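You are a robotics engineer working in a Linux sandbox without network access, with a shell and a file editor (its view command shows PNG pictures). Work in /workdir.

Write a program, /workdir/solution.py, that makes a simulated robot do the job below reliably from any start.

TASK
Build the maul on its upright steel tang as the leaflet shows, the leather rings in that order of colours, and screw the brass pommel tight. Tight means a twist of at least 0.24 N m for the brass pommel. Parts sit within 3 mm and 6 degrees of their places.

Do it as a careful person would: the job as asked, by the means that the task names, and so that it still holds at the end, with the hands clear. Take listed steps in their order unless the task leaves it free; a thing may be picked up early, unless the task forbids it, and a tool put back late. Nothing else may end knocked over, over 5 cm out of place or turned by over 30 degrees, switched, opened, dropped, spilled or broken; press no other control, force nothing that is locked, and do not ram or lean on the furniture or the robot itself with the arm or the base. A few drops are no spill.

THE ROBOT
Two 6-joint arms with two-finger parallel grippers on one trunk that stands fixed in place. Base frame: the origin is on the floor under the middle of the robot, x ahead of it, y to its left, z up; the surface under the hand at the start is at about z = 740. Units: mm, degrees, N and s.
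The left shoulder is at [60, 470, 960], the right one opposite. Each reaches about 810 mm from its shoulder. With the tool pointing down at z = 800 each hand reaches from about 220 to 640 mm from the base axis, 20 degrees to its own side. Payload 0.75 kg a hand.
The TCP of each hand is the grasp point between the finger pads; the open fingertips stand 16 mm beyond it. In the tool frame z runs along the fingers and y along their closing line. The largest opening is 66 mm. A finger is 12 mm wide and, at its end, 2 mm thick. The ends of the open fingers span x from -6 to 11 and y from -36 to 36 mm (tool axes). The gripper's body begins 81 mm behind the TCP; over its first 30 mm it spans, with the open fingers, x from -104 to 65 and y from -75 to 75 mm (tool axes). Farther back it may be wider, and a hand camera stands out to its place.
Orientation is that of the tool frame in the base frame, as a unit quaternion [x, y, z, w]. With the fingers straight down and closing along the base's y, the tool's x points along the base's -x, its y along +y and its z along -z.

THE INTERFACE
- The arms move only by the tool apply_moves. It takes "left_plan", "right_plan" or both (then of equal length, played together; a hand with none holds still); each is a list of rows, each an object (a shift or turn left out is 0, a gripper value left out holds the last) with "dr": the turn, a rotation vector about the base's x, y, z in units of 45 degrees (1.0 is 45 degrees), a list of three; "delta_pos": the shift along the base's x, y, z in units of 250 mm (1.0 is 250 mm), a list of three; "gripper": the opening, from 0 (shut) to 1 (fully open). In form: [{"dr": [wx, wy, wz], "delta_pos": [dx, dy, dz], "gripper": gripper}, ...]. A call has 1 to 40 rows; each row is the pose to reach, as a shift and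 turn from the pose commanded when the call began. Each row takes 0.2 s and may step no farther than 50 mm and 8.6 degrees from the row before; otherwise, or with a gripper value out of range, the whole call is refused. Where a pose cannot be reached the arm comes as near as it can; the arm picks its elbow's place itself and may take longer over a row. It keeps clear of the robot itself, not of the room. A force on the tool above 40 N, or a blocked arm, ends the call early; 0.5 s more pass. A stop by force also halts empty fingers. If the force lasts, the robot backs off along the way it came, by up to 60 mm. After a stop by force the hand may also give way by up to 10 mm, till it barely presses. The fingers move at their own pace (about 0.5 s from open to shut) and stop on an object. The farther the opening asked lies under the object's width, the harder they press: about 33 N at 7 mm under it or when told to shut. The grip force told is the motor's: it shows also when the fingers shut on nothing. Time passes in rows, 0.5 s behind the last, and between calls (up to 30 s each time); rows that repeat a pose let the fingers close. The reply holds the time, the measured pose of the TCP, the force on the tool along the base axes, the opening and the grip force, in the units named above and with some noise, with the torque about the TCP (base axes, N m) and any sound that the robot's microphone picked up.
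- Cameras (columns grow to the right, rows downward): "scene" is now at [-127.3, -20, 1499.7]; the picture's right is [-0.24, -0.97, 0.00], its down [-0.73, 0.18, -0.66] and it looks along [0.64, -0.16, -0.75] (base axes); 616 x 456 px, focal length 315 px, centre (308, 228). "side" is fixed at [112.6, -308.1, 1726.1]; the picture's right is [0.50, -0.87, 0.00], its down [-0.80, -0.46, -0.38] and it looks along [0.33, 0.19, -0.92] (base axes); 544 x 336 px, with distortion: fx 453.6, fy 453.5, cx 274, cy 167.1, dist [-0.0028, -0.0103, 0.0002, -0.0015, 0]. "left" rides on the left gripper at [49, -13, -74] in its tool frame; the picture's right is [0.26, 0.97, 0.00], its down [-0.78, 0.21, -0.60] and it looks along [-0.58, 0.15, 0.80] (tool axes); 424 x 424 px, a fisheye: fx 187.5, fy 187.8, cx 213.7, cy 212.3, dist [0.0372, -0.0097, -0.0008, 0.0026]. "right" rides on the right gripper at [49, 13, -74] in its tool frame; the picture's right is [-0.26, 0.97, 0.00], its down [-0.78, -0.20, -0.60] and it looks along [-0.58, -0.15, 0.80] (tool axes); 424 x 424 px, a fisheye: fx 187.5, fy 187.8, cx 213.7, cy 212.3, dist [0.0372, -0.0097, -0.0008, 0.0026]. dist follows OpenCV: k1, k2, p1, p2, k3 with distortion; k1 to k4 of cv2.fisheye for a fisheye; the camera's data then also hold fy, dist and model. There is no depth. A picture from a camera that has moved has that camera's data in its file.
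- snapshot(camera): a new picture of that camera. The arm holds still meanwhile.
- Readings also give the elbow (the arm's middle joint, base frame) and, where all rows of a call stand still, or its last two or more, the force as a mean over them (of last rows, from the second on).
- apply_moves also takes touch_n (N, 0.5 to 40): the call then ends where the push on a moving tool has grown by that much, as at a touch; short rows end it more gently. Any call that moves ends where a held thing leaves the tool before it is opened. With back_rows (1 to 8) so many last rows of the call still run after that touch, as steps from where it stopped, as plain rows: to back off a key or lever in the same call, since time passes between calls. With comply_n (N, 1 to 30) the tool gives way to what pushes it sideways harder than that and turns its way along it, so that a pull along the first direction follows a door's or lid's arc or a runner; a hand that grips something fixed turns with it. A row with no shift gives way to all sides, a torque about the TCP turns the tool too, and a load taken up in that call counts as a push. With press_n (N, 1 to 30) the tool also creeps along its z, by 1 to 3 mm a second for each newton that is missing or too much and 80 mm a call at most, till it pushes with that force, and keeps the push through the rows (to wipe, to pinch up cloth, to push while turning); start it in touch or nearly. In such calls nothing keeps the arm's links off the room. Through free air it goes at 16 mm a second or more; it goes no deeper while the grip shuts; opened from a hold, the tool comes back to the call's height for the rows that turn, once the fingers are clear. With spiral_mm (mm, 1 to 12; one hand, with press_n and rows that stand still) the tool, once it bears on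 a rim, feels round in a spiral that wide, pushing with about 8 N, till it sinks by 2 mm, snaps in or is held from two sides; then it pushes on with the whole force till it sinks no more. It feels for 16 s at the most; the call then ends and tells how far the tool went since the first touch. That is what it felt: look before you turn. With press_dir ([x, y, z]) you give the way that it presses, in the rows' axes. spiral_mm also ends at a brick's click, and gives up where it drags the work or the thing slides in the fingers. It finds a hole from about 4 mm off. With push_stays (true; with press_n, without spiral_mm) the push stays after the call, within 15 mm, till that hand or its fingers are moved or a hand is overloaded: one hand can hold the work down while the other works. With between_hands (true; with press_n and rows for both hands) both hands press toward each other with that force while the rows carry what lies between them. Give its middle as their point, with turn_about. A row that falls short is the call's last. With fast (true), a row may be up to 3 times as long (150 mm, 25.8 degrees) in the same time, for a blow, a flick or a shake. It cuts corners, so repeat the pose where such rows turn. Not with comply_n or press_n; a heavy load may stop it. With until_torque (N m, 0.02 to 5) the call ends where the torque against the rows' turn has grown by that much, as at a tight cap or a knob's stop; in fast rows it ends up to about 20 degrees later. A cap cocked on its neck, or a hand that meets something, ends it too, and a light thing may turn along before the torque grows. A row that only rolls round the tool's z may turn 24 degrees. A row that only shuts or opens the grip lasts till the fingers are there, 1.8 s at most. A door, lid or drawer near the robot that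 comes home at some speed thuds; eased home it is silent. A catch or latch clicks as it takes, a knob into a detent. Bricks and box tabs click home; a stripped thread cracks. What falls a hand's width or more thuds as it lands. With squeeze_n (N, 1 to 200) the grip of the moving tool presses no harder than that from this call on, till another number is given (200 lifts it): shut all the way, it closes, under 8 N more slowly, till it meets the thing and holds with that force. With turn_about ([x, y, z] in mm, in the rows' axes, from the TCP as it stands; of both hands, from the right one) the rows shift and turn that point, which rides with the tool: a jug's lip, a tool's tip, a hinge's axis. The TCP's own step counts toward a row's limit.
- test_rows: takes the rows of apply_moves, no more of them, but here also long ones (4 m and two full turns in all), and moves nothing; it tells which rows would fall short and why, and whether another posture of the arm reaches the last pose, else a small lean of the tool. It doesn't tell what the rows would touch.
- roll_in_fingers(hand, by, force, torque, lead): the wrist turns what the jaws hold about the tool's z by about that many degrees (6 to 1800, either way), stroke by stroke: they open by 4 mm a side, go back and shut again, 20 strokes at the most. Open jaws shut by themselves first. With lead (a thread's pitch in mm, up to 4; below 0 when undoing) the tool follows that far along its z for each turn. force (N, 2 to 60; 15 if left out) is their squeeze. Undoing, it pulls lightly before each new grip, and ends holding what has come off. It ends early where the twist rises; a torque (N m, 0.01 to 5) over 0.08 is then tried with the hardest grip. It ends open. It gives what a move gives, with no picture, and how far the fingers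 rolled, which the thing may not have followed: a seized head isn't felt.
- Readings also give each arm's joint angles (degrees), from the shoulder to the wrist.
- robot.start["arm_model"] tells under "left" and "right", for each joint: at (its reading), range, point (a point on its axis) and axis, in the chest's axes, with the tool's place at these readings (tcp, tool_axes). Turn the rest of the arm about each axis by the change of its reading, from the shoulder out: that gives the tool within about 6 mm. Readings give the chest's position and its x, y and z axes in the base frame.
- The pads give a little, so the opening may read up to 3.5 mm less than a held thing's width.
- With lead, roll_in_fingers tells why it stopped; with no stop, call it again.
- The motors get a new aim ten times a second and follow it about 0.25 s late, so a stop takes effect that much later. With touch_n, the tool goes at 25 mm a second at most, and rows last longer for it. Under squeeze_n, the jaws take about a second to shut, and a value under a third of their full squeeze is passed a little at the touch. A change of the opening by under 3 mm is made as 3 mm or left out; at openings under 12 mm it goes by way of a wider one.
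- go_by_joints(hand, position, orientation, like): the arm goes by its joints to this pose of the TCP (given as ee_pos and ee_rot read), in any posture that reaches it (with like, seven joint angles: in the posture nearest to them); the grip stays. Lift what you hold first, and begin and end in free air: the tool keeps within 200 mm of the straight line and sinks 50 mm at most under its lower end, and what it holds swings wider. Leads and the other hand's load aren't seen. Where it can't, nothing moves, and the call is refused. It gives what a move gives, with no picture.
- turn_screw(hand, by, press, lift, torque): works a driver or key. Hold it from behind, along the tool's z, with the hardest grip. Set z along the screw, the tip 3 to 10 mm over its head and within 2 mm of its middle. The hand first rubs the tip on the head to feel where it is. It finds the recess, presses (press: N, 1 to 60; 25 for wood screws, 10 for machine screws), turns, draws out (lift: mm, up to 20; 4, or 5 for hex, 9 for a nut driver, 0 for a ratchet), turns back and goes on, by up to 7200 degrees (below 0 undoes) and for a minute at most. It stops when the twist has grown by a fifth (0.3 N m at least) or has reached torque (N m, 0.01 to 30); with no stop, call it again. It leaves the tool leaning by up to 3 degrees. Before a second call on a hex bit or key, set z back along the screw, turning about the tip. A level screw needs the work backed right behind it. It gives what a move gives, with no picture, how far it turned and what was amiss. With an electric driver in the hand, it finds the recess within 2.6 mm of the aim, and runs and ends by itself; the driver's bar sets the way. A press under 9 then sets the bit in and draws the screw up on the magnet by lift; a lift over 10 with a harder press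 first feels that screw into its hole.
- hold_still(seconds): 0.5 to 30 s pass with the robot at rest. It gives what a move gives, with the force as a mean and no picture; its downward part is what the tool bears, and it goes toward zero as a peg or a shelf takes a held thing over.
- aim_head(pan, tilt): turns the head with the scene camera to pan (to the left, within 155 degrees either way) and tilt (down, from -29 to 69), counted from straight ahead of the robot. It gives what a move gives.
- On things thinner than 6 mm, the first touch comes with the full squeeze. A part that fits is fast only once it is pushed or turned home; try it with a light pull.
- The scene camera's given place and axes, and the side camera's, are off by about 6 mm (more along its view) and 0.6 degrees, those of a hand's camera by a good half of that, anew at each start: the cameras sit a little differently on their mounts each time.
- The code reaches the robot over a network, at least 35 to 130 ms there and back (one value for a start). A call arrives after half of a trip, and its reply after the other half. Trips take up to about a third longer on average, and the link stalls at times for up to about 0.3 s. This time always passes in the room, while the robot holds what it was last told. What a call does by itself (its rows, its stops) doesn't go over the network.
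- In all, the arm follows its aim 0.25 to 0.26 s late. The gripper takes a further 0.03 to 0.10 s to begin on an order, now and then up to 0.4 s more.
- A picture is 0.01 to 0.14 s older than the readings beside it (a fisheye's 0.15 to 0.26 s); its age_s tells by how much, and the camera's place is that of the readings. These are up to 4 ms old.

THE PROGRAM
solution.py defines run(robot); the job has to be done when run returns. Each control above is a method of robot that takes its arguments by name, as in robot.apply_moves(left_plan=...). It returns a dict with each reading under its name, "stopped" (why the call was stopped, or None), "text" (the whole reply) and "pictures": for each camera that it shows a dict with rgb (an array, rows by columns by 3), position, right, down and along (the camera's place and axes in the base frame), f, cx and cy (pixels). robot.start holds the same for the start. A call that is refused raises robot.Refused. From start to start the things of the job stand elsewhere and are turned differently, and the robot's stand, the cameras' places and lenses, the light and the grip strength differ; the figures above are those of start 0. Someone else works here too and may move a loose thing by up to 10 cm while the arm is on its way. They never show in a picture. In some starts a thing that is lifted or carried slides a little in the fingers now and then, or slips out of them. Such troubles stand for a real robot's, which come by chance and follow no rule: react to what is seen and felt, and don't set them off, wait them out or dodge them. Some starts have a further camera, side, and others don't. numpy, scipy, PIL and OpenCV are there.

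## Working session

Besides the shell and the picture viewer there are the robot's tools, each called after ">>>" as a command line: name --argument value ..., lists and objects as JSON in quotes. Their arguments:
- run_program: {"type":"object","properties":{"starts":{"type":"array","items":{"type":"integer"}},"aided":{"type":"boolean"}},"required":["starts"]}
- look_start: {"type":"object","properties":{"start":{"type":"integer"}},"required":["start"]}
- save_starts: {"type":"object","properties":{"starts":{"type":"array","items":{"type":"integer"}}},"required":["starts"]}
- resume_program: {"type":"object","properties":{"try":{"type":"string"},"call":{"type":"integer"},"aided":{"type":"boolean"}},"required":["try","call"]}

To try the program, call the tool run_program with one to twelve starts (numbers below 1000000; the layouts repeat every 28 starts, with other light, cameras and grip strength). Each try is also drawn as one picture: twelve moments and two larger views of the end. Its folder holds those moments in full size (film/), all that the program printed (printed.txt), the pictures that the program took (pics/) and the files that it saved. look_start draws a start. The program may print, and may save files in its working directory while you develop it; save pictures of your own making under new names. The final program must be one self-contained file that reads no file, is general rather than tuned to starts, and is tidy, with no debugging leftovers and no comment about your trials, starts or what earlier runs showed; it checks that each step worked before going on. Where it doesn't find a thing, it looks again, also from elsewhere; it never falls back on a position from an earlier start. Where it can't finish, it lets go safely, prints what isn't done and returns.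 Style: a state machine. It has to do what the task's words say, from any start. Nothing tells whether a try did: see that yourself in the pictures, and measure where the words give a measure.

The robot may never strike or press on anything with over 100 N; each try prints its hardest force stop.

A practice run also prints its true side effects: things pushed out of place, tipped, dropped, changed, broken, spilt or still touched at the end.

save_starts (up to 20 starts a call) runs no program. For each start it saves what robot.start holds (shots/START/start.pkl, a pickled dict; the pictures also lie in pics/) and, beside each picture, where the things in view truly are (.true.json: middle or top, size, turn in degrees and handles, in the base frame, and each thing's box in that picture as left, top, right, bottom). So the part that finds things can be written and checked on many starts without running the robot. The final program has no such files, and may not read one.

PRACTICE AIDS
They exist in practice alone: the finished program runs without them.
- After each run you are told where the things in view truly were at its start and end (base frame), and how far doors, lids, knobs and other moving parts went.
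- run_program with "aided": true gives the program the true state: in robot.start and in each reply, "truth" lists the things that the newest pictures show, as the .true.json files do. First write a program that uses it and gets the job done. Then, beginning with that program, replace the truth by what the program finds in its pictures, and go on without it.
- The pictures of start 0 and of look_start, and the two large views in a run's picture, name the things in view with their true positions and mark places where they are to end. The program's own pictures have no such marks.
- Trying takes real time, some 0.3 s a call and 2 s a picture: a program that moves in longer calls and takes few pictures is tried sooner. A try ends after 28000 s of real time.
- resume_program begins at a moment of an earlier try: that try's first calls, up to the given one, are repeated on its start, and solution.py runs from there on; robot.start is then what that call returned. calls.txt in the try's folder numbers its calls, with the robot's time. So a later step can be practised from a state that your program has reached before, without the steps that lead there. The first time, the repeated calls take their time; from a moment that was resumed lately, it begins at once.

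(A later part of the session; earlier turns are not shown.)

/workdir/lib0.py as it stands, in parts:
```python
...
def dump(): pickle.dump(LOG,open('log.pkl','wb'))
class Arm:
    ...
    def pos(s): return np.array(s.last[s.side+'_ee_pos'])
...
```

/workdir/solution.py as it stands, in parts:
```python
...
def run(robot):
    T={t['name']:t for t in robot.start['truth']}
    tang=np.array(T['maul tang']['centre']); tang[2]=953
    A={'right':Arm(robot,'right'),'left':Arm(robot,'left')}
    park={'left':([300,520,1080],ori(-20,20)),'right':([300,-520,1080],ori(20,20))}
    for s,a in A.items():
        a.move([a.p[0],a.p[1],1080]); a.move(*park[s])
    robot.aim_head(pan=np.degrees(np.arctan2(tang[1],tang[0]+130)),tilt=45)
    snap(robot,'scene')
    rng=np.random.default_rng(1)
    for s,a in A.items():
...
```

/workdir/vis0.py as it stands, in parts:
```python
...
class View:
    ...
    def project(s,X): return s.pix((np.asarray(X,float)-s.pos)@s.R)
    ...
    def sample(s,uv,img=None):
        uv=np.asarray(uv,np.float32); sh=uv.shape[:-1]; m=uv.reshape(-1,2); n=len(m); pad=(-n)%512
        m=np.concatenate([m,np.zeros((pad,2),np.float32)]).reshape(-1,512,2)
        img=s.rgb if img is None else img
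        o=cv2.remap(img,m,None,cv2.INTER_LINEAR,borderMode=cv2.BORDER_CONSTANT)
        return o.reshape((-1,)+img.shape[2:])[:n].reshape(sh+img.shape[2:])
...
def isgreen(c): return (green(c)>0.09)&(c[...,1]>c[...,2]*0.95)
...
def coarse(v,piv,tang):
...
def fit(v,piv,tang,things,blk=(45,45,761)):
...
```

View /workdir/v/c25.png

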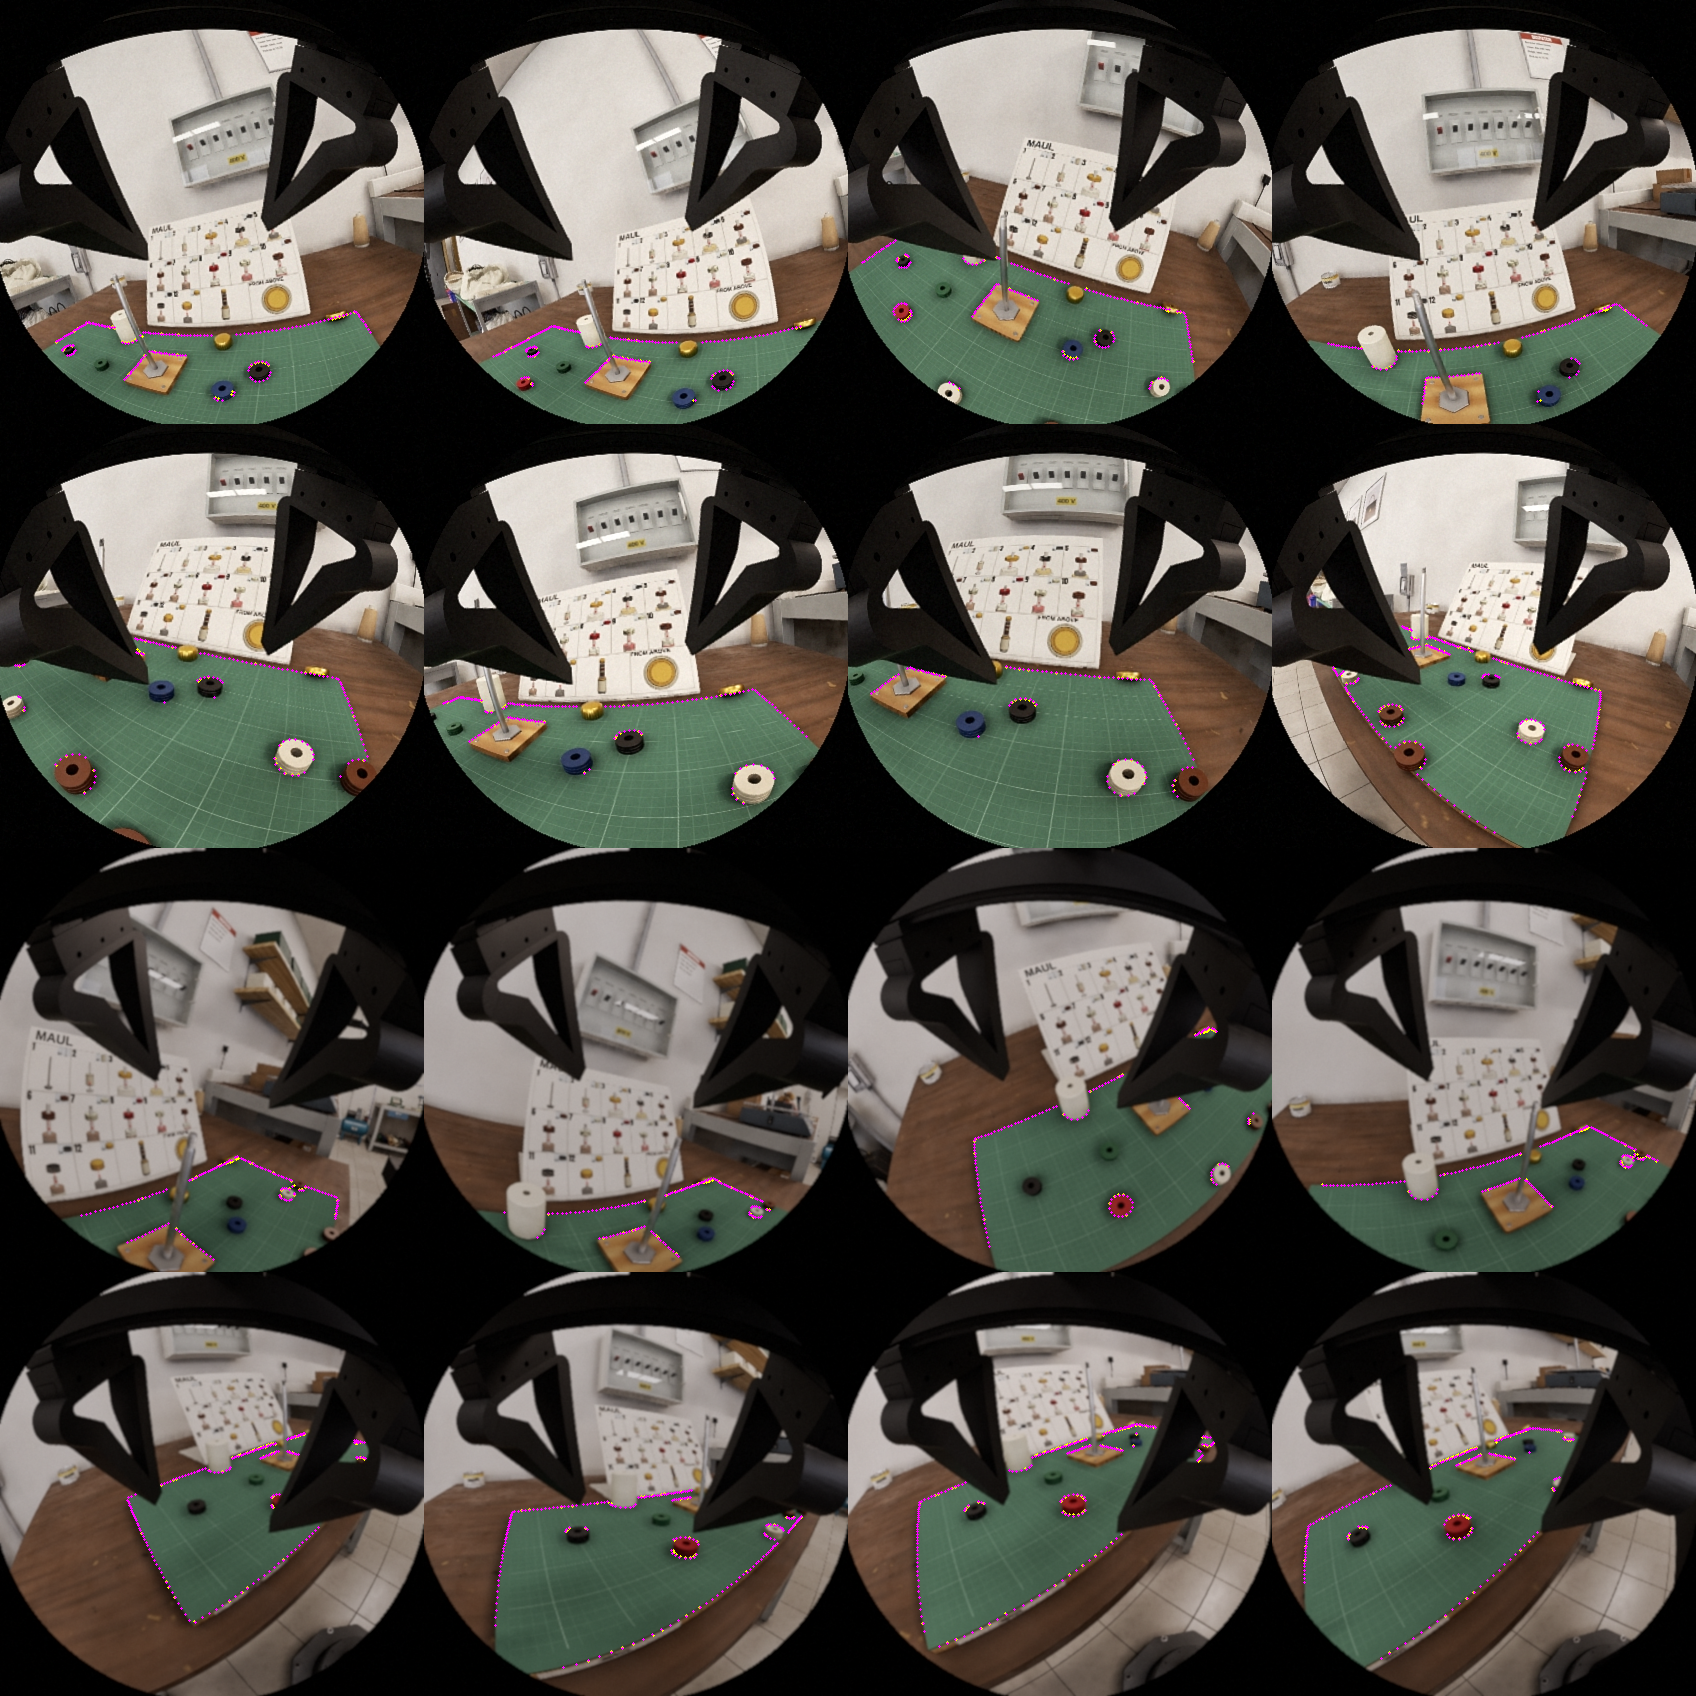

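```bash
cd /workdir; cat > /tmp/col.py <<'E'
import sys,pickle,json,glob; sys.path.insert(0,'/workdir')
from vis0 import *
names=['black','brown','brown','white','red','white','brown','black']
S={}
for s in range(28):
    st=pickle.load(open(f'shots/{s}/start.pkl','rb'))
    al={(t['name'],tuple(t['centre'])):t for f in glob.glob(f'shots/{s}/pics/*.true.json') for t in json.load(open(f))['things']}
    tang=np.array([c for (n,c) in al if n=='maul tang'][0])
    full=max((json.load(open(f))['things'] for f in glob.glob(f'shots/{s}/pics/*.true.json')),key=lambda L:sum('leather' in t['name'] for t in L))
    rings=[tuple(t['centre']) for t in full if 'leather' in t['name']]
    if len(rings)<8: print('skip',s); continue
    for cam in ('scene','left','right'):
        v=View(st['pictures'][cam]); piv=np.array(st[cam+'_ee_pos']) if cam!='scene' else v.pos.copy()
        if cam!='scene': coarse(v,piv,tang)
        try: P,e,n,G,r,H=fit(v,piv,tang,[])
        except Exception as ex: continue
        if len(P)<110 or np.median(abs(r))>0.3: continue
        g=np.stack(np.meshgrid(np.arange(-180,110,10),np.arange(-360,360,10)),-1).reshape(-1,2)+tang[:2]
        c=v.sample(v.project(np.c_[g,np.full(len(g),752)])); mat=np.median(c[isgreen(c)],0)
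        S.setdefault('matraw',[]).append(np.r_[np.log(mat[1]),np.log(mat[0]/mat[1]),np.log(mat[2]/mat[1])])
        def add(name,X):
            u=v.project(X)
            if v.fish and np.linalg.norm(u-v.c,axis=1).max()>190: return
            if v.fish and v.project(X.mean(0))[1]>160 and not 165<v.project(X.mean(0))[0]<255: return
            c=np.median(v.sample(u),0); l=np.log((c+3)/(mat+3))
            S.setdefault(name+(' hand' if v.fish else ' scene'),[]).append([l[1],l[0]-l[1],l[2]-l[1]])
        ph=np.arange(12)*np.pi/6; circ=np.c_[np.cos(ph),np.sin(ph),0*ph]
        for t in json.load(open(f'shots/{s}/pics/000_{cam}.true.json'))['things']:
            c=np.array(t['centre'])
            if t['tilt']: continue
            if 'leather' in t['name']: add(names[rings.index(tuple(c))],c+6*Z+10.5*circ)
            if 'spare' in t['name']: add('green' if c[1]>tang[1] else 'blue',c+6*Z+10.5*circ)
            if 'collar' in t['name']: add('collar',c+5*Z+14*circ)
            if 'pommel' in t['name']: add('pommel',c+8*Z+9*circ)
            if 'head' in t['name']: add('head',c+35*Z+17*circ)
        add('block',np.array([tang[0],tang[1],761])+34*circ)
        for dy in (-200,0,200): add('table',np.array([tang[0]-215,tang[1]+dy,740])+5*circ)
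pickle.dump(S,open('/tmp/cols.pkl','wb'))
for k in sorted(S):
    a=np.array(S[k]); print('%-14s'%k,len(a),*[np.percentile(a[:,i],[0,10,50,90,100]) for i in range(3)])
E
python3 /tmp/col.py
python3 - <<'E'
import pickle,numpy as np
from PIL import Image
W=Image.new('RGB',(1800,1200))
for j,cam in enumerate(('right','left')):
  for i,s in enumerate((9,23,25)):
    L=[r['pictures'][cam]['rgb'] for t,c,r in pickle.load(open(f'/workdir/runs/006_start{s}/log.pkl','rb')) if c==cam]
    m=np.percentile(np.array(L),85,axis=0); m=255*(m/255)**0.6
    W.paste(Image.fromarray(m.astype(np.uint8)).rotate(180).crop((112,100,312,300)).resize((600,600),Image.BICUBIC),(600*i,600*j))
W.save('/workdir/v/a.png')
E
```

```text
black hand     53 [-1.34 -1.2  -1.   -0.83 -0.75] [0.29 0.31 0.35 0.41 0.44] [0.04 0.07 0.11 0.15 0.17]
black scene    53 [-1.61 -1.28 -1.05 -0.86 -0.72] [0.11 0.22 0.32 0.38 0.48] [-0.05  0.02  0.07  0.12  0.15]
block hand     12 [-0.32  0.15  0.24  0.26  0.33] [0.6  0.6  0.65 0.71 0.71] [-0.32 -0.3  -0.28 -0.25 -0.23]
block scene    28 [0.14 0.18 0.24 0.29 0.35] [0.59 0.63 0.67 0.73 0.74] [-0.33 -0.31 -0.29 -0.25 -0.22]
blue hand      25 [-0.7  -0.62 -0.55 -0.48 -0.41] [0.01 0.03 0.08 0.11 0.12] [0.52 0.57 0.62 0.66 0.67]
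blue scene     25 [-0.85 -0.69 -0.56 -0.46 -0.3 ] [-0.02  0.03  0.07  0.15  0.36] [0.21 0.5  0.57 0.62 0.64]
brown hand     82 [-0.99 -0.68 -0.59 -0.46 -0.37] [0.65 0.76 0.82 0.88 0.93] [-0.25 -0.2  -0.15 -0.09 -0.03]
brown scene    75 [-0.84 -0.69 -0.6  -0.48 -0.37] [0.68 0.74 0.79 0.85 0.88] [-0.28 -0.2  -0.16 -0.08 -0.07]
collar hand    14 [0.17 0.21 0.29 0.39 0.49] [0.54 0.57 0.62 0.65 0.67] [-0.77 -0.73 -0.66 -0.63 -0.6 ]
collar scene   26 [-1.57 -0.58  0.15  0.38  0.42] [0.39 0.49 0.6  0.67 0.7 ] [-0.75 -0.69 -0.61 -0.12  0.15]
green hand     13 [-0.24 -0.21 -0.19 -0.11 -0.06] [-0.13 -0.12 -0.11 -0.07 -0.07] [-0.16 -0.15 -0.13 -0.1  -0.09]
green scene    28 [-0.94 -0.23 -0.16 -0.05 -0.02] [-0.14 -0.12 -0.09 -0.03  0.01] [-0.16 -0.14 -0.12 -0.08  0.02]
head hand      14 [0.63 0.64 0.73 0.8  0.85] [0.34 0.37 0.4  0.43 0.44] [0.08 0.12 0.13 0.14 0.17]
head scene     28 [-1.95 -1.4   0.75  0.85  0.97] [0.36 0.38 0.42 0.44 0.49] [0.08 0.09 0.12 0.18 0.24]
matraw         80 [4.19 4.42 4.59 4.75 5.01] [-0.54 -0.45 -0.39 -0.34 -0.3 ] [-0.27 -0.24 -0.19 -0.13 -0.08]
pommel hand    21 [0.   0.12 0.26 0.4  0.49] [0.52 0.55 0.62 0.66 0.7 ] [-0.8  -0.73 -0.67 -0.59 -0.48]
pommel scene   27 [-1.6  -1.29  0.21  0.33  0.52] [0.32 0.47 0.61 0.69 0.77] [-0.79 -0.65 -0.58  0.1   0.26]
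red hand       37 [-1.11 -0.96 -0.86 -0.75 -0.7 ] [1.39 1.46 1.59 1.69 1.87] [0.11 0.13 0.17 0.2  0.21]
red scene      27 [-1.84 -0.91 -0.8  -0.71 -0.58] [1.14 1.4  1.53 1.61 1.76] [0.05 0.12 0.14 0.18 0.19]
table hand     130 [-0.85 -0.69 -0.58 -0.44 -0.37] [0.55 0.61 0.65 0.69 0.76] [-0.21 -0.1  -0.06 -0.02  0.02]
table scene    84 [-1.11 -0.84 -0.72 -0.59 -0.45] [0.64 0.66 0.7  0.74 0.78] [-0.21 -0.16 -0.11 -0.08 -0.05]
white hand     50 [0.44 0.58 0.68 0.77 0.81] [0.35 0.38 0.41 0.44 0.45] [0.05 0.06 0.1  0.13 0.17]
white scene    51 [0.58 0.66 0.77 0.87 0.93] [0.36 0.38 0.42 0.46 0.48] [0.05 0.06 0.09 0.12 0.14]
```

View /workdir/v/a.png

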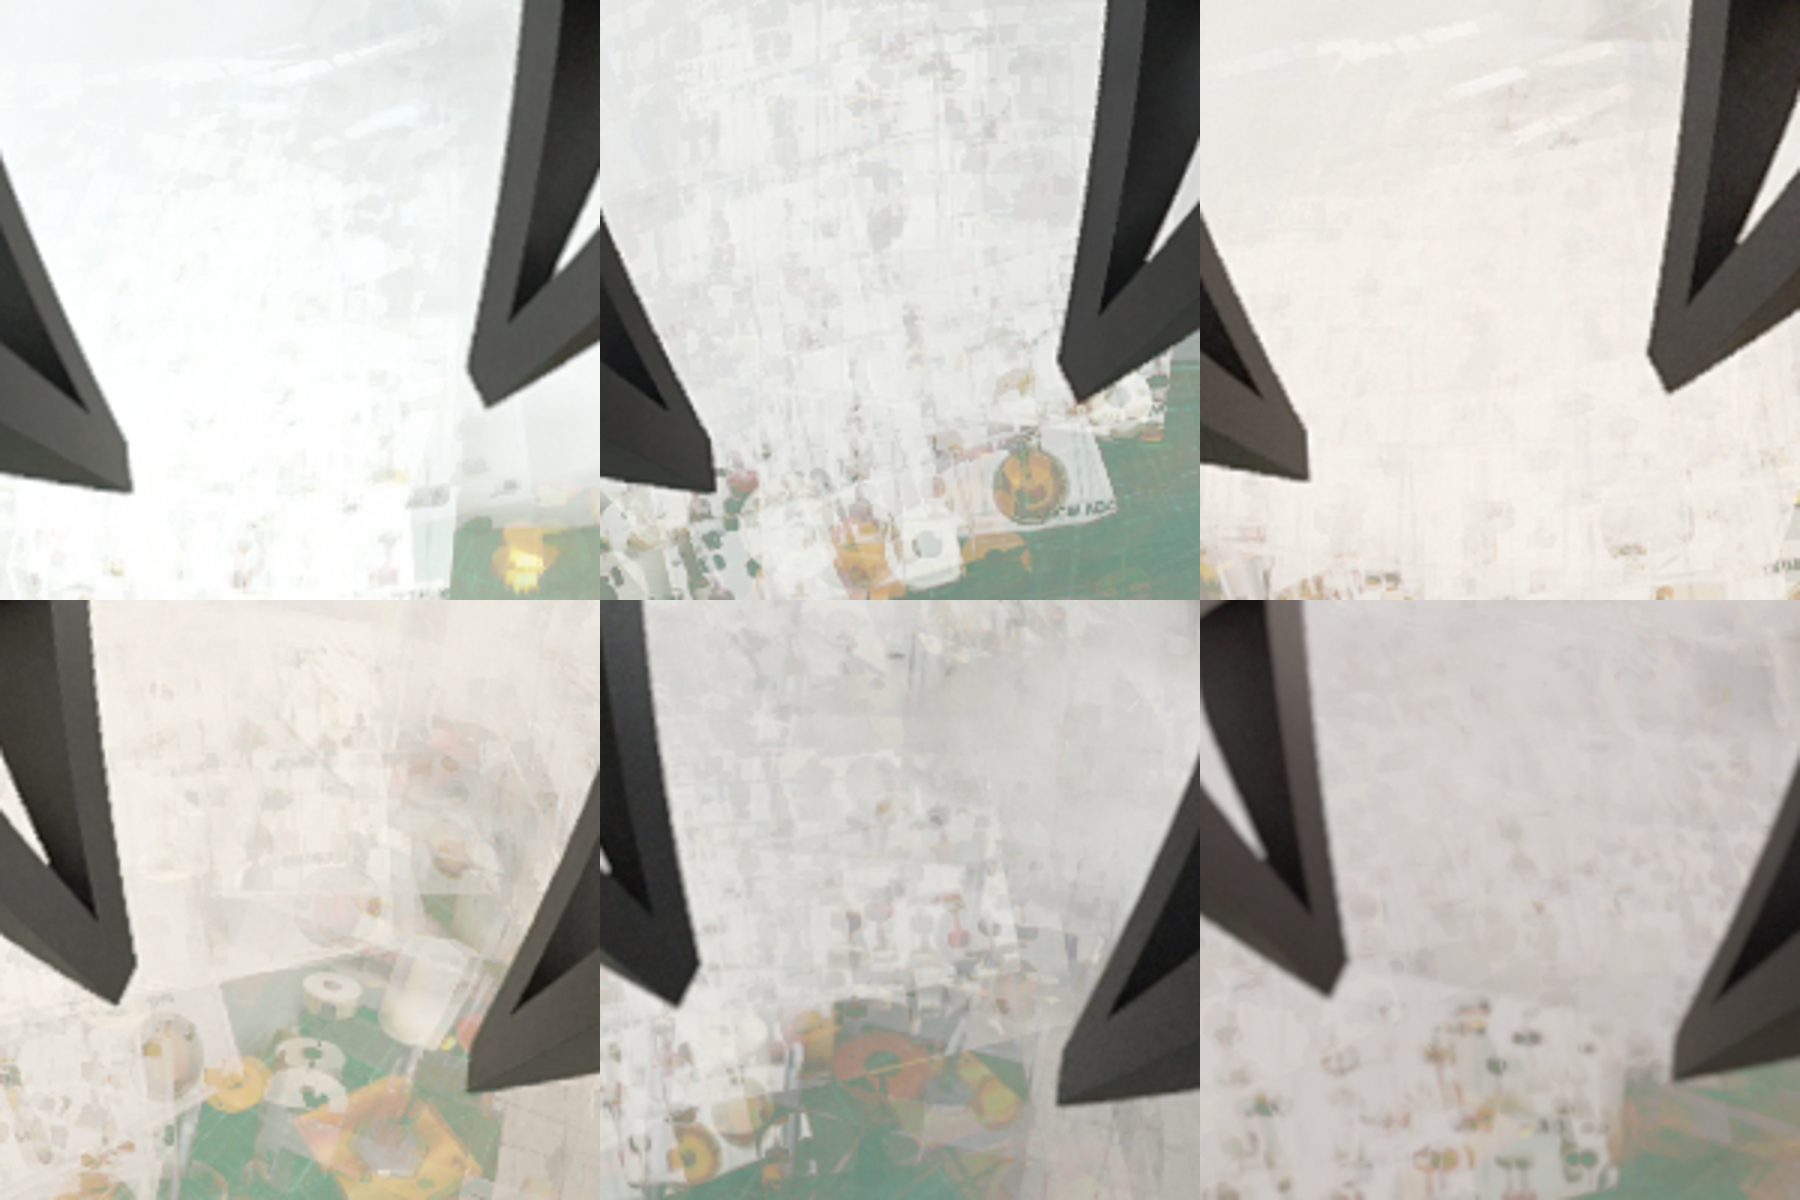

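```bash
cd /workdir; ls; cat lib0.py; cat vis0.py; cat solution.py | tail -60
```

```text
cam0.py
lib0.py
mont.py
pics
runs
shots
solution.py
start0
v
vis0.py
import numpy as np, time, pickle
from scipy.spatial.transform import Rotation as Rot
np.set_printoptions(precision=1,suppress=True,linewidth=200)
DOWN = Rot.from_quat([0,1,0,0])
SH={'left':np.array([60,470,960.]),'right':np.array([60,-470,960.])}
LOG=[]
def snap(robot,cam,tag=''):
    r=robot.snapshot(camera=cam)
    LOG.append((tag,cam,r))
    return r
def dump(): pickle.dump(LOG,open('log.pkl','wb'))
class Arm:
    def __init__(s, robot, side):
        s.r=robot; s.side=side; s.last=robot.start
        s.p=np.array(robot.start[side+'_ee_pos']); s.R=Rot.from_quat(robot.start[side+'_ee_rot'])
    def pos(s): return np.array(s.last[s.side+'_ee_pos'])
    def rot(s): return Rot.from_quat(s.last[s.side+'_ee_rot'])
    def rad(s,p): d=np.array(p)-SH[s.side]; return np.degrees(np.arctan2(d[1],d[0]))
    def move(s,p,R=None,g=None,step=35,astep=7,hold=1,**kw):
        R=s.R if R is None else R
        d=np.array(p,float)-s.p; w=(R*s.R.inv()).as_rotvec(degrees=True)
        n=int(max(1,np.ceil(np.linalg.norm(d)/step),np.ceil(np.linalg.norm(w)/astep)))
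        rows=[]
        for i in list(range(1,n+1))+[n]*hold:
            row={'delta_pos':list(d*i/n/250),'dr':list(w*i/n/45)}
            if g is not None: row['gripper']=g
            rows.append(row)
        s.last=s.r.apply_moves(**{s.side+'_plan':rows},**kw)
        s.p=np.array(p,float); s.R=R
        print(s.side,'cmd',np.round(s.p,1),'err',s.pos()-s.p,'rot',np.round((s.rot()*R.inv()).as_rotvec(degrees=True),1),'F',s.last[s.side+'_force'],'T',s.last[s.side+'_wrist_torque'],'w',s.last[s.side+'_width'],s.last[s.side+'_finger_force'],'stop',s.last['stopped'],'t',s.last['time'],s.last[s.side+'_joint angles'])
        extra=[l for l in s.last['text'].split('\n') if not l.startswith(('left','right','time','chest','head'))]
        if extra: print('   >>',extra)
        return s.last
def ori(yaw,tilt):
    return Rot.from_euler('z',yaw,degrees=True)*Rot.from_euler('y',-tilt,degrees=True)*DOWN
def hz(yaw): return np.array([np.cos(np.radians(yaw)),np.sin(np.radians(yaw)),0])
Z=np.array([0,0,1.])
def reach(side,p,R):
    w=np.array(p)-199.7*R.apply([0,0,1])-SH[side]
    return np.linalg.norm(w)
import numpy as np, cv2
from scipy.spatial.transform import Rotation as Rot
from scipy.ndimage import map_coordinates
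np.set_printoptions(precision=2,suppress=True,linewidth=200)
Z=np.array([0,0,1.])
def rv(w): return cv2.Rodrigues(np.radians(np.asarray(w,float)))[0]
def logr(R): return np.degrees(cv2.Rodrigues(np.ascontiguousarray(R))[0].ravel())
def unit(v): v=np.asarray(v,float); return v/np.linalg.norm(v,axis=-1,keepdims=True)
class View:
    def __init__(s,p):
        s.p=p; s.rgb=p['rgb'].astype(np.float32); s.pos=np.array(p['position'],float)
        A=np.array([p['right'],p['down'],p['along']]).T; u,_,vt=np.linalg.svd(A); s.R=u@vt
        s.fish=p.get('model')=='fisheye'; s.f=np.array([p['f'],p.get('fy',p['f'])]); s.c=np.array([p['cx'],p['cy']]); s.k=p.get('dist')
        s.h,s.w=s.rgb.shape[:2]
    def pix(s,P):
        if s.fish:
            r=np.hypot(P[...,0],P[...,1]); th=np.arctan2(r,P[...,2]); k=s.k; t2=th*th
            d=th*(1+t2*(k[0]+t2*(k[1]+t2*(k[2]+t2*k[3]))))/np.maximum(r,1e-9)
            return s.c+s.f*P[...,:2]*d[...,None]
        return s.c+s.f*P[...,:2]/np.maximum(P[...,2:],1e-3)
    def project(s,X): return s.pix((np.asarray(X,float)-s.pos)@s.R)
    def dirs(s,uv):
        m=(np.asarray(uv,float)-s.c)/s.f
        if not s.fish: return unit(np.concatenate([m,np.ones_like(m[...,:1])],-1))
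        d=np.maximum(np.linalg.norm(m,axis=-1),1e-9); th=d.copy(); k=s.k
        for _ in range(6):
            t2=th*th; th=d/(1+t2*(k[0]+t2*(k[1]+t2*(k[2]+t2*k[3]))))
        return np.concatenate([m*(np.sin(th)/d)[...,None],np.cos(th)[...,None]],-1)
    def sample(s,uv,img=None):
        uv=np.asarray(uv,np.float32); sh=uv.shape[:-1]; m=uv.reshape(-1,2); n=len(m); pad=(-n)%512
        m=np.concatenate([m,np.zeros((pad,2),np.float32)]).reshape(-1,512,2)
        img=s.rgb if img is None else img
        o=cv2.remap(img,m,None,cv2.INTER_LINEAR,borderMode=cv2.BORDER_CONSTANT)
        return o.reshape((-1,)+img.shape[2:])[:n].reshape(sh+img.shape[2:])
def green(c): return (c[...,1]-c[...,0])/(c[...,1]+c[...,0]+20)
def isgreen(c): return (green(c)>0.09)&(c[...,1]>c[...,2]*0.95)
def seg(a,b,step):
    a=np.array(a,float); b=np.array(b,float); n=max(2,int(np.linalg.norm(b-a)/step)); t=(np.arange(n)+.5)/n
    return a+np.outer(t,b-a), np.tile(unit(b-a),(n,1))
def cyl_sil(C,c,ax,r,h,n=24):
    e1=unit(np.cross(ax,[0.3,0.9,0.1])); e2=np.cross(ax,e1); ph=np.arange(n)*2*np.pi/n
    rad=np.outer(np.cos(ph),e1)+np.outer(np.sin(ph),e2); tan=np.cross(ax,rad)
    side=(C-c)@rad.T>r; P=[];T=[]
    for sg in (1,-1):
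        cap=sg*(C-c)@ax>h/2; m=side!=cap
        P.append(c+sg*h/2*ax+r*rad[m]); T.append(tan[m])
    return np.concatenate(P),np.concatenate(T)
def board_edges(C,tang,things,blk):
    x,y=tang[0]-35,tang[1]; P=[];T=[];O=[];G=[]
    cs=[[x-155,y-370,752],[x+155,y-370,752],[x+155,y+370,752],[x-155,y+370,752]]
    for i in range(4):
        p,t=seg(cs[i],cs[(i+1)%4],8); P.append(p);T.append(t);O.append(p+5*np.cross(t,Z)); G.append(np.full(len(p),i))
    bx,by,bz=blk; x=tang[0]
    cs=np.array([[x-bx,y-by,bz],[x+bx,y-by,bz],[x+bx,y+by,bz],[x-bx,y+by,bz]])
    for i in range(4):
        p,t=seg(cs[i],cs[(i+1)%4],6); n=np.cross(t[0],Z)
        if (C-p[0])@n>0: continue
        P.append(p);T.append(t);O.append(p-5*n); G.append(np.full(len(p),4+i))
    for k,(c,r,h) in enumerate(things):
        p,t=cyl_sil(C,np.array(c),Z,r,h,16); P.append(p);T.append(t);O.append(np.tile(c,(len(p),1))); G.append(np.full(len(p),8+k))
    return map(np.concatenate,(P,T,O,G))
def find_green(v,P,T,O,rng):
    u=v.project(P); t=unit(v.project(P+0.5*T)-u); n=np.stack([t[:,1],-t[:,0]],1)
    n*=np.sign(np.sum((v.project(O)-u)*n,1))[:,None]
    ks=np.arange(-rng-3,rng+3.01,0.5)
    prof=sum(v.sample(u[:,None]+ks[None,:,None]*n[:,None]+o*t[:,None]) for o in (-1,0,1))/3
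    g=green(prof); d=(g[:,:-12]-g[:,12:])*isgreen(prof[:,:-12])*(prof[:,12:].max(-1)>40)*~isgreen(prof[:,12:])
    d=np.where(d>0,g[:,4:-8]-g[:,8:-4],0)
    j=d.argmax(1); i=np.arange(len(u)); ok=(d[i,j]>0.06)&(np.linalg.norm(u-v.c,axis=1)<(203 if v.fish else 1e9))
    w=prof[i[:,None],j[:,None]+np.arange(13)]
    a=w[:,:2].mean(1); b=w[:,-2:].mean(1); ax=b-a; ax=ax-ax.mean(1,keepdims=True)*0.8
    f=np.clip(np.sum((w-a[:,None])*ax[:,None],-1)/np.maximum(np.sum((b-a)*ax,-1),1e-6)[:,None],0,1)
    off=ks[j]+0.5*((1-f).sum(1)-0.5)
    return u+off[:,None]*n,n,ok
def coarse(v,piv,tang):
    uv=np.stack(np.meshgrid(np.arange(4,v.w,7),np.arange(4,v.h,7)),-1).reshape(-1,2)
    c=v.rgb[uv[:,1],uv[:,0]]; m=(c.max(1)>45)&(np.linalg.norm(uv-v.c,axis=1)<205); uv=uv[m]; g=isgreen(c[m]); d=v.dirs(uv)@v.R.T
    best=np.zeros(3)
    for step,k in ((3,3),(1,2)):
        cand=best+step*np.stack(np.meshgrid(*[np.arange(-k,k+1)]*3),-1).reshape(-1,3); sc=[]
        for w in cand:
            R=rv(w); C=piv+R@(v.pos-piv); e=d@R.T; X=C[:2]+e[:,:2]*((752-C[2])/np.minimum(e[:,2],-1e-3))[:,None]-tang[:2]
            inm=(abs(X[:,0]+35)<155)&(abs(X[:,1])<370)&(abs(X).max(1)>46)
            sc.append(np.sum(inm==g)-0.05*w@w)
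        best=cand[np.argmax(sc)]
    R=rv(best); v.pos=piv+R@(v.pos-piv); v.R=R@v.R
def fit(v,piv,tang,things,blk=(45,45,761)):
    for rng in (8,6,4,3,2,2):
        P,T,O,G=board_edges(v.pos,tang,things,blk)
        e,n,ok=find_green(v,P,T,O,rng); P,e,n,G=P[ok],e[ok],n[ok],G[ok]
        for it in range(3):
            def res(x):
                R=rv(x[:3]); return np.sum((v.pix((P-(piv+x[3:]+R@(v.pos-piv)))@(R@v.R))-e)*n,1)
            r=res(np.zeros(6)); J=np.stack([(res(d*0.01)-r)/0.01 for d in np.eye(6)],1)
            w=1/(1+(r/(rng/5))**2); H=J.T@(J*w[:,None])/0.25+np.diag([1/9]*3+[1/100]*3)
            x=-np.linalg.solve(H,J.T@(w*r)/0.25); R=rv(x[:3]); v.pos=piv+x[3:]+R@(v.pos-piv); v.R=R@v.R
    return P,e,n,G,r,H
def draw(v,P,e,s=2):
    im=cv2.resize(v.rgb.astype(np.uint8),None,fx=s,fy=s,interpolation=cv2.INTER_CUBIC)
    for q in e: cv2.circle(im,tuple(((q+.5)*s).astype(int)),1,(255,255,0),-1)
    for q in v.project(P): cv2.circle(im,tuple(((q+.5)*s).astype(int)),1,(255,0,255),-1)
    return im[::-1,::-1] if v.fish else im
def ry(a): return rv([0,a,0])
def rz(a): return rv([0,0,a])
def fk(side,q):
    s=1 if side=='right' else -1
    B=rz(s*q[0]); R=B@ry(q[1]+q[2])@rz(s*q[3])@ry(q[4])@rz(s*q[5])
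    return np.array([60,-470*s,960.])+B@(ry(q[1])@[60,0,300]+ry(q[1]+q[2])@[0,0,300])+R@[0,0,199.8],R
        s.r=robot; s.side=side; s.last=robot.start
        s.p=np.array(robot.start[side+'_ee_pos']); s.R=Rot.from_quat(robot.start[side+'_ee_rot'])
    def pos(s): return np.array(s.last[s.side+'_ee_pos'])
    def rot(s): return Rot.from_quat(s.last[s.side+'_ee_rot'])
    def rad(s,p): d=np.array(p)-SH[s.side]; return np.degrees(np.arctan2(d[1],d[0]))
    def move(s,p,R=None,g=None,step=35,astep=7,hold=1,**kw):
        R=s.R if R is None else R
        d=np.array(p,float)-s.p; w=(R*s.R.inv()).as_rotvec(degrees=True)
        n=int(max(1,np.ceil(np.linalg.norm(d)/step),np.ceil(np.linalg.norm(w)/astep)))
        rows=[]
        for i in list(range(1,n+1))+[n]*hold:
            row={'delta_pos':list(d*i/n/250),'dr':list(w*i/n/45)}
            if g is not None: row['gripper']=g
            rows.append(row)
        s.last=s.r.apply_moves(**{s.side+'_plan':rows},**kw)
        s.p=np.array(p,float); s.R=R
        print(s.side,'cmd',np.round(s.p,1),'err',s.pos()-s.p,'rot',np.round((s.rot()*R.inv()).as_rotvec(degrees=True),1),'F',s.last[s.side+'_force'],'T',s.last[s.side+'_wrist_torque'],'w',s.last[s.side+'_width'],s.last[s.side+'_finger_force'],'stop',s.last['stopped'],'t',s.last['time'],s.last[s.side+'_joint angles'])
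        extra=[l for l in s.last['text'].split('\n') if not l.startswith(('left','right','time','chest','head'))]
        if extra: print('   >>',extra)
        return s.last
def ori(yaw,tilt):
    return Rot.from_euler('z',yaw,degrees=True)*Rot.from_euler('y',-tilt,degrees=True)*DOWN
def hz(yaw): return np.array([np.cos(np.radians(yaw)),np.sin(np.radians(yaw)),0])
Z=np.array([0,0,1.])
def reach(side,p,R):
    w=np.array(p)-199.7*R.apply([0,0,1])-SH[side]
    return np.linalg.norm(w)
def run(robot):
    T={t['name']:t for t in robot.start['truth']}
    tang=np.array(T['maul tang']['centre']); tang[2]=953
    A={'right':Arm(robot,'right'),'left':Arm(robot,'left')}
    park={'left':([300,520,1080],ori(-20,20)),'right':([300,-520,1080],ori(20,20))}
    for s,a in A.items():
        a.move([a.p[0],a.p[1],1080]); a.move(*park[s])
    robot.aim_head(pan=np.degrees(np.arctan2(tang[1],tang[0]+130)),tilt=45)
    snap(robot,'scene')
    rng=np.random.default_rng(1)
    for s,a in A.items():
        sg=1 if s=='left' else -1
        n=0
        while n<16:
            if n<8:
                p=tang+[rng.uniform(-200,0),sg*rng.uniform(0,200),rng.uniform(50,90)]
                tilt=rng.choice([15,30,45,45,55,65]); yaw=a.rad(p)+rng.uniform(-30,30)
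                low=None
            else:
                p=tang+[rng.uniform(-260,-120),sg*rng.uniform(150,300),60]
                tilt=rng.choice([5,25,45,45]); yaw=a.rad(p)*rng.uniform(0.5,1.2)-sg*rng.uniform(0,30)
                low=rng.uniform(830,900)
            R=ori(yaw,tilt)
            if not 230<reach(s,p,R)<585: continue
            if low and reach(s,[p[0],p[1],low],R)<230: continue
            if n==8: a.move([a.p[0],a.p[1],1020])
            n+=1
            a.move(p,R)
            if low: a.move([p[0],p[1],low])
            snap(robot,s)
            if low: a.move(p)
        a.move(*park[s])
    dump()
```

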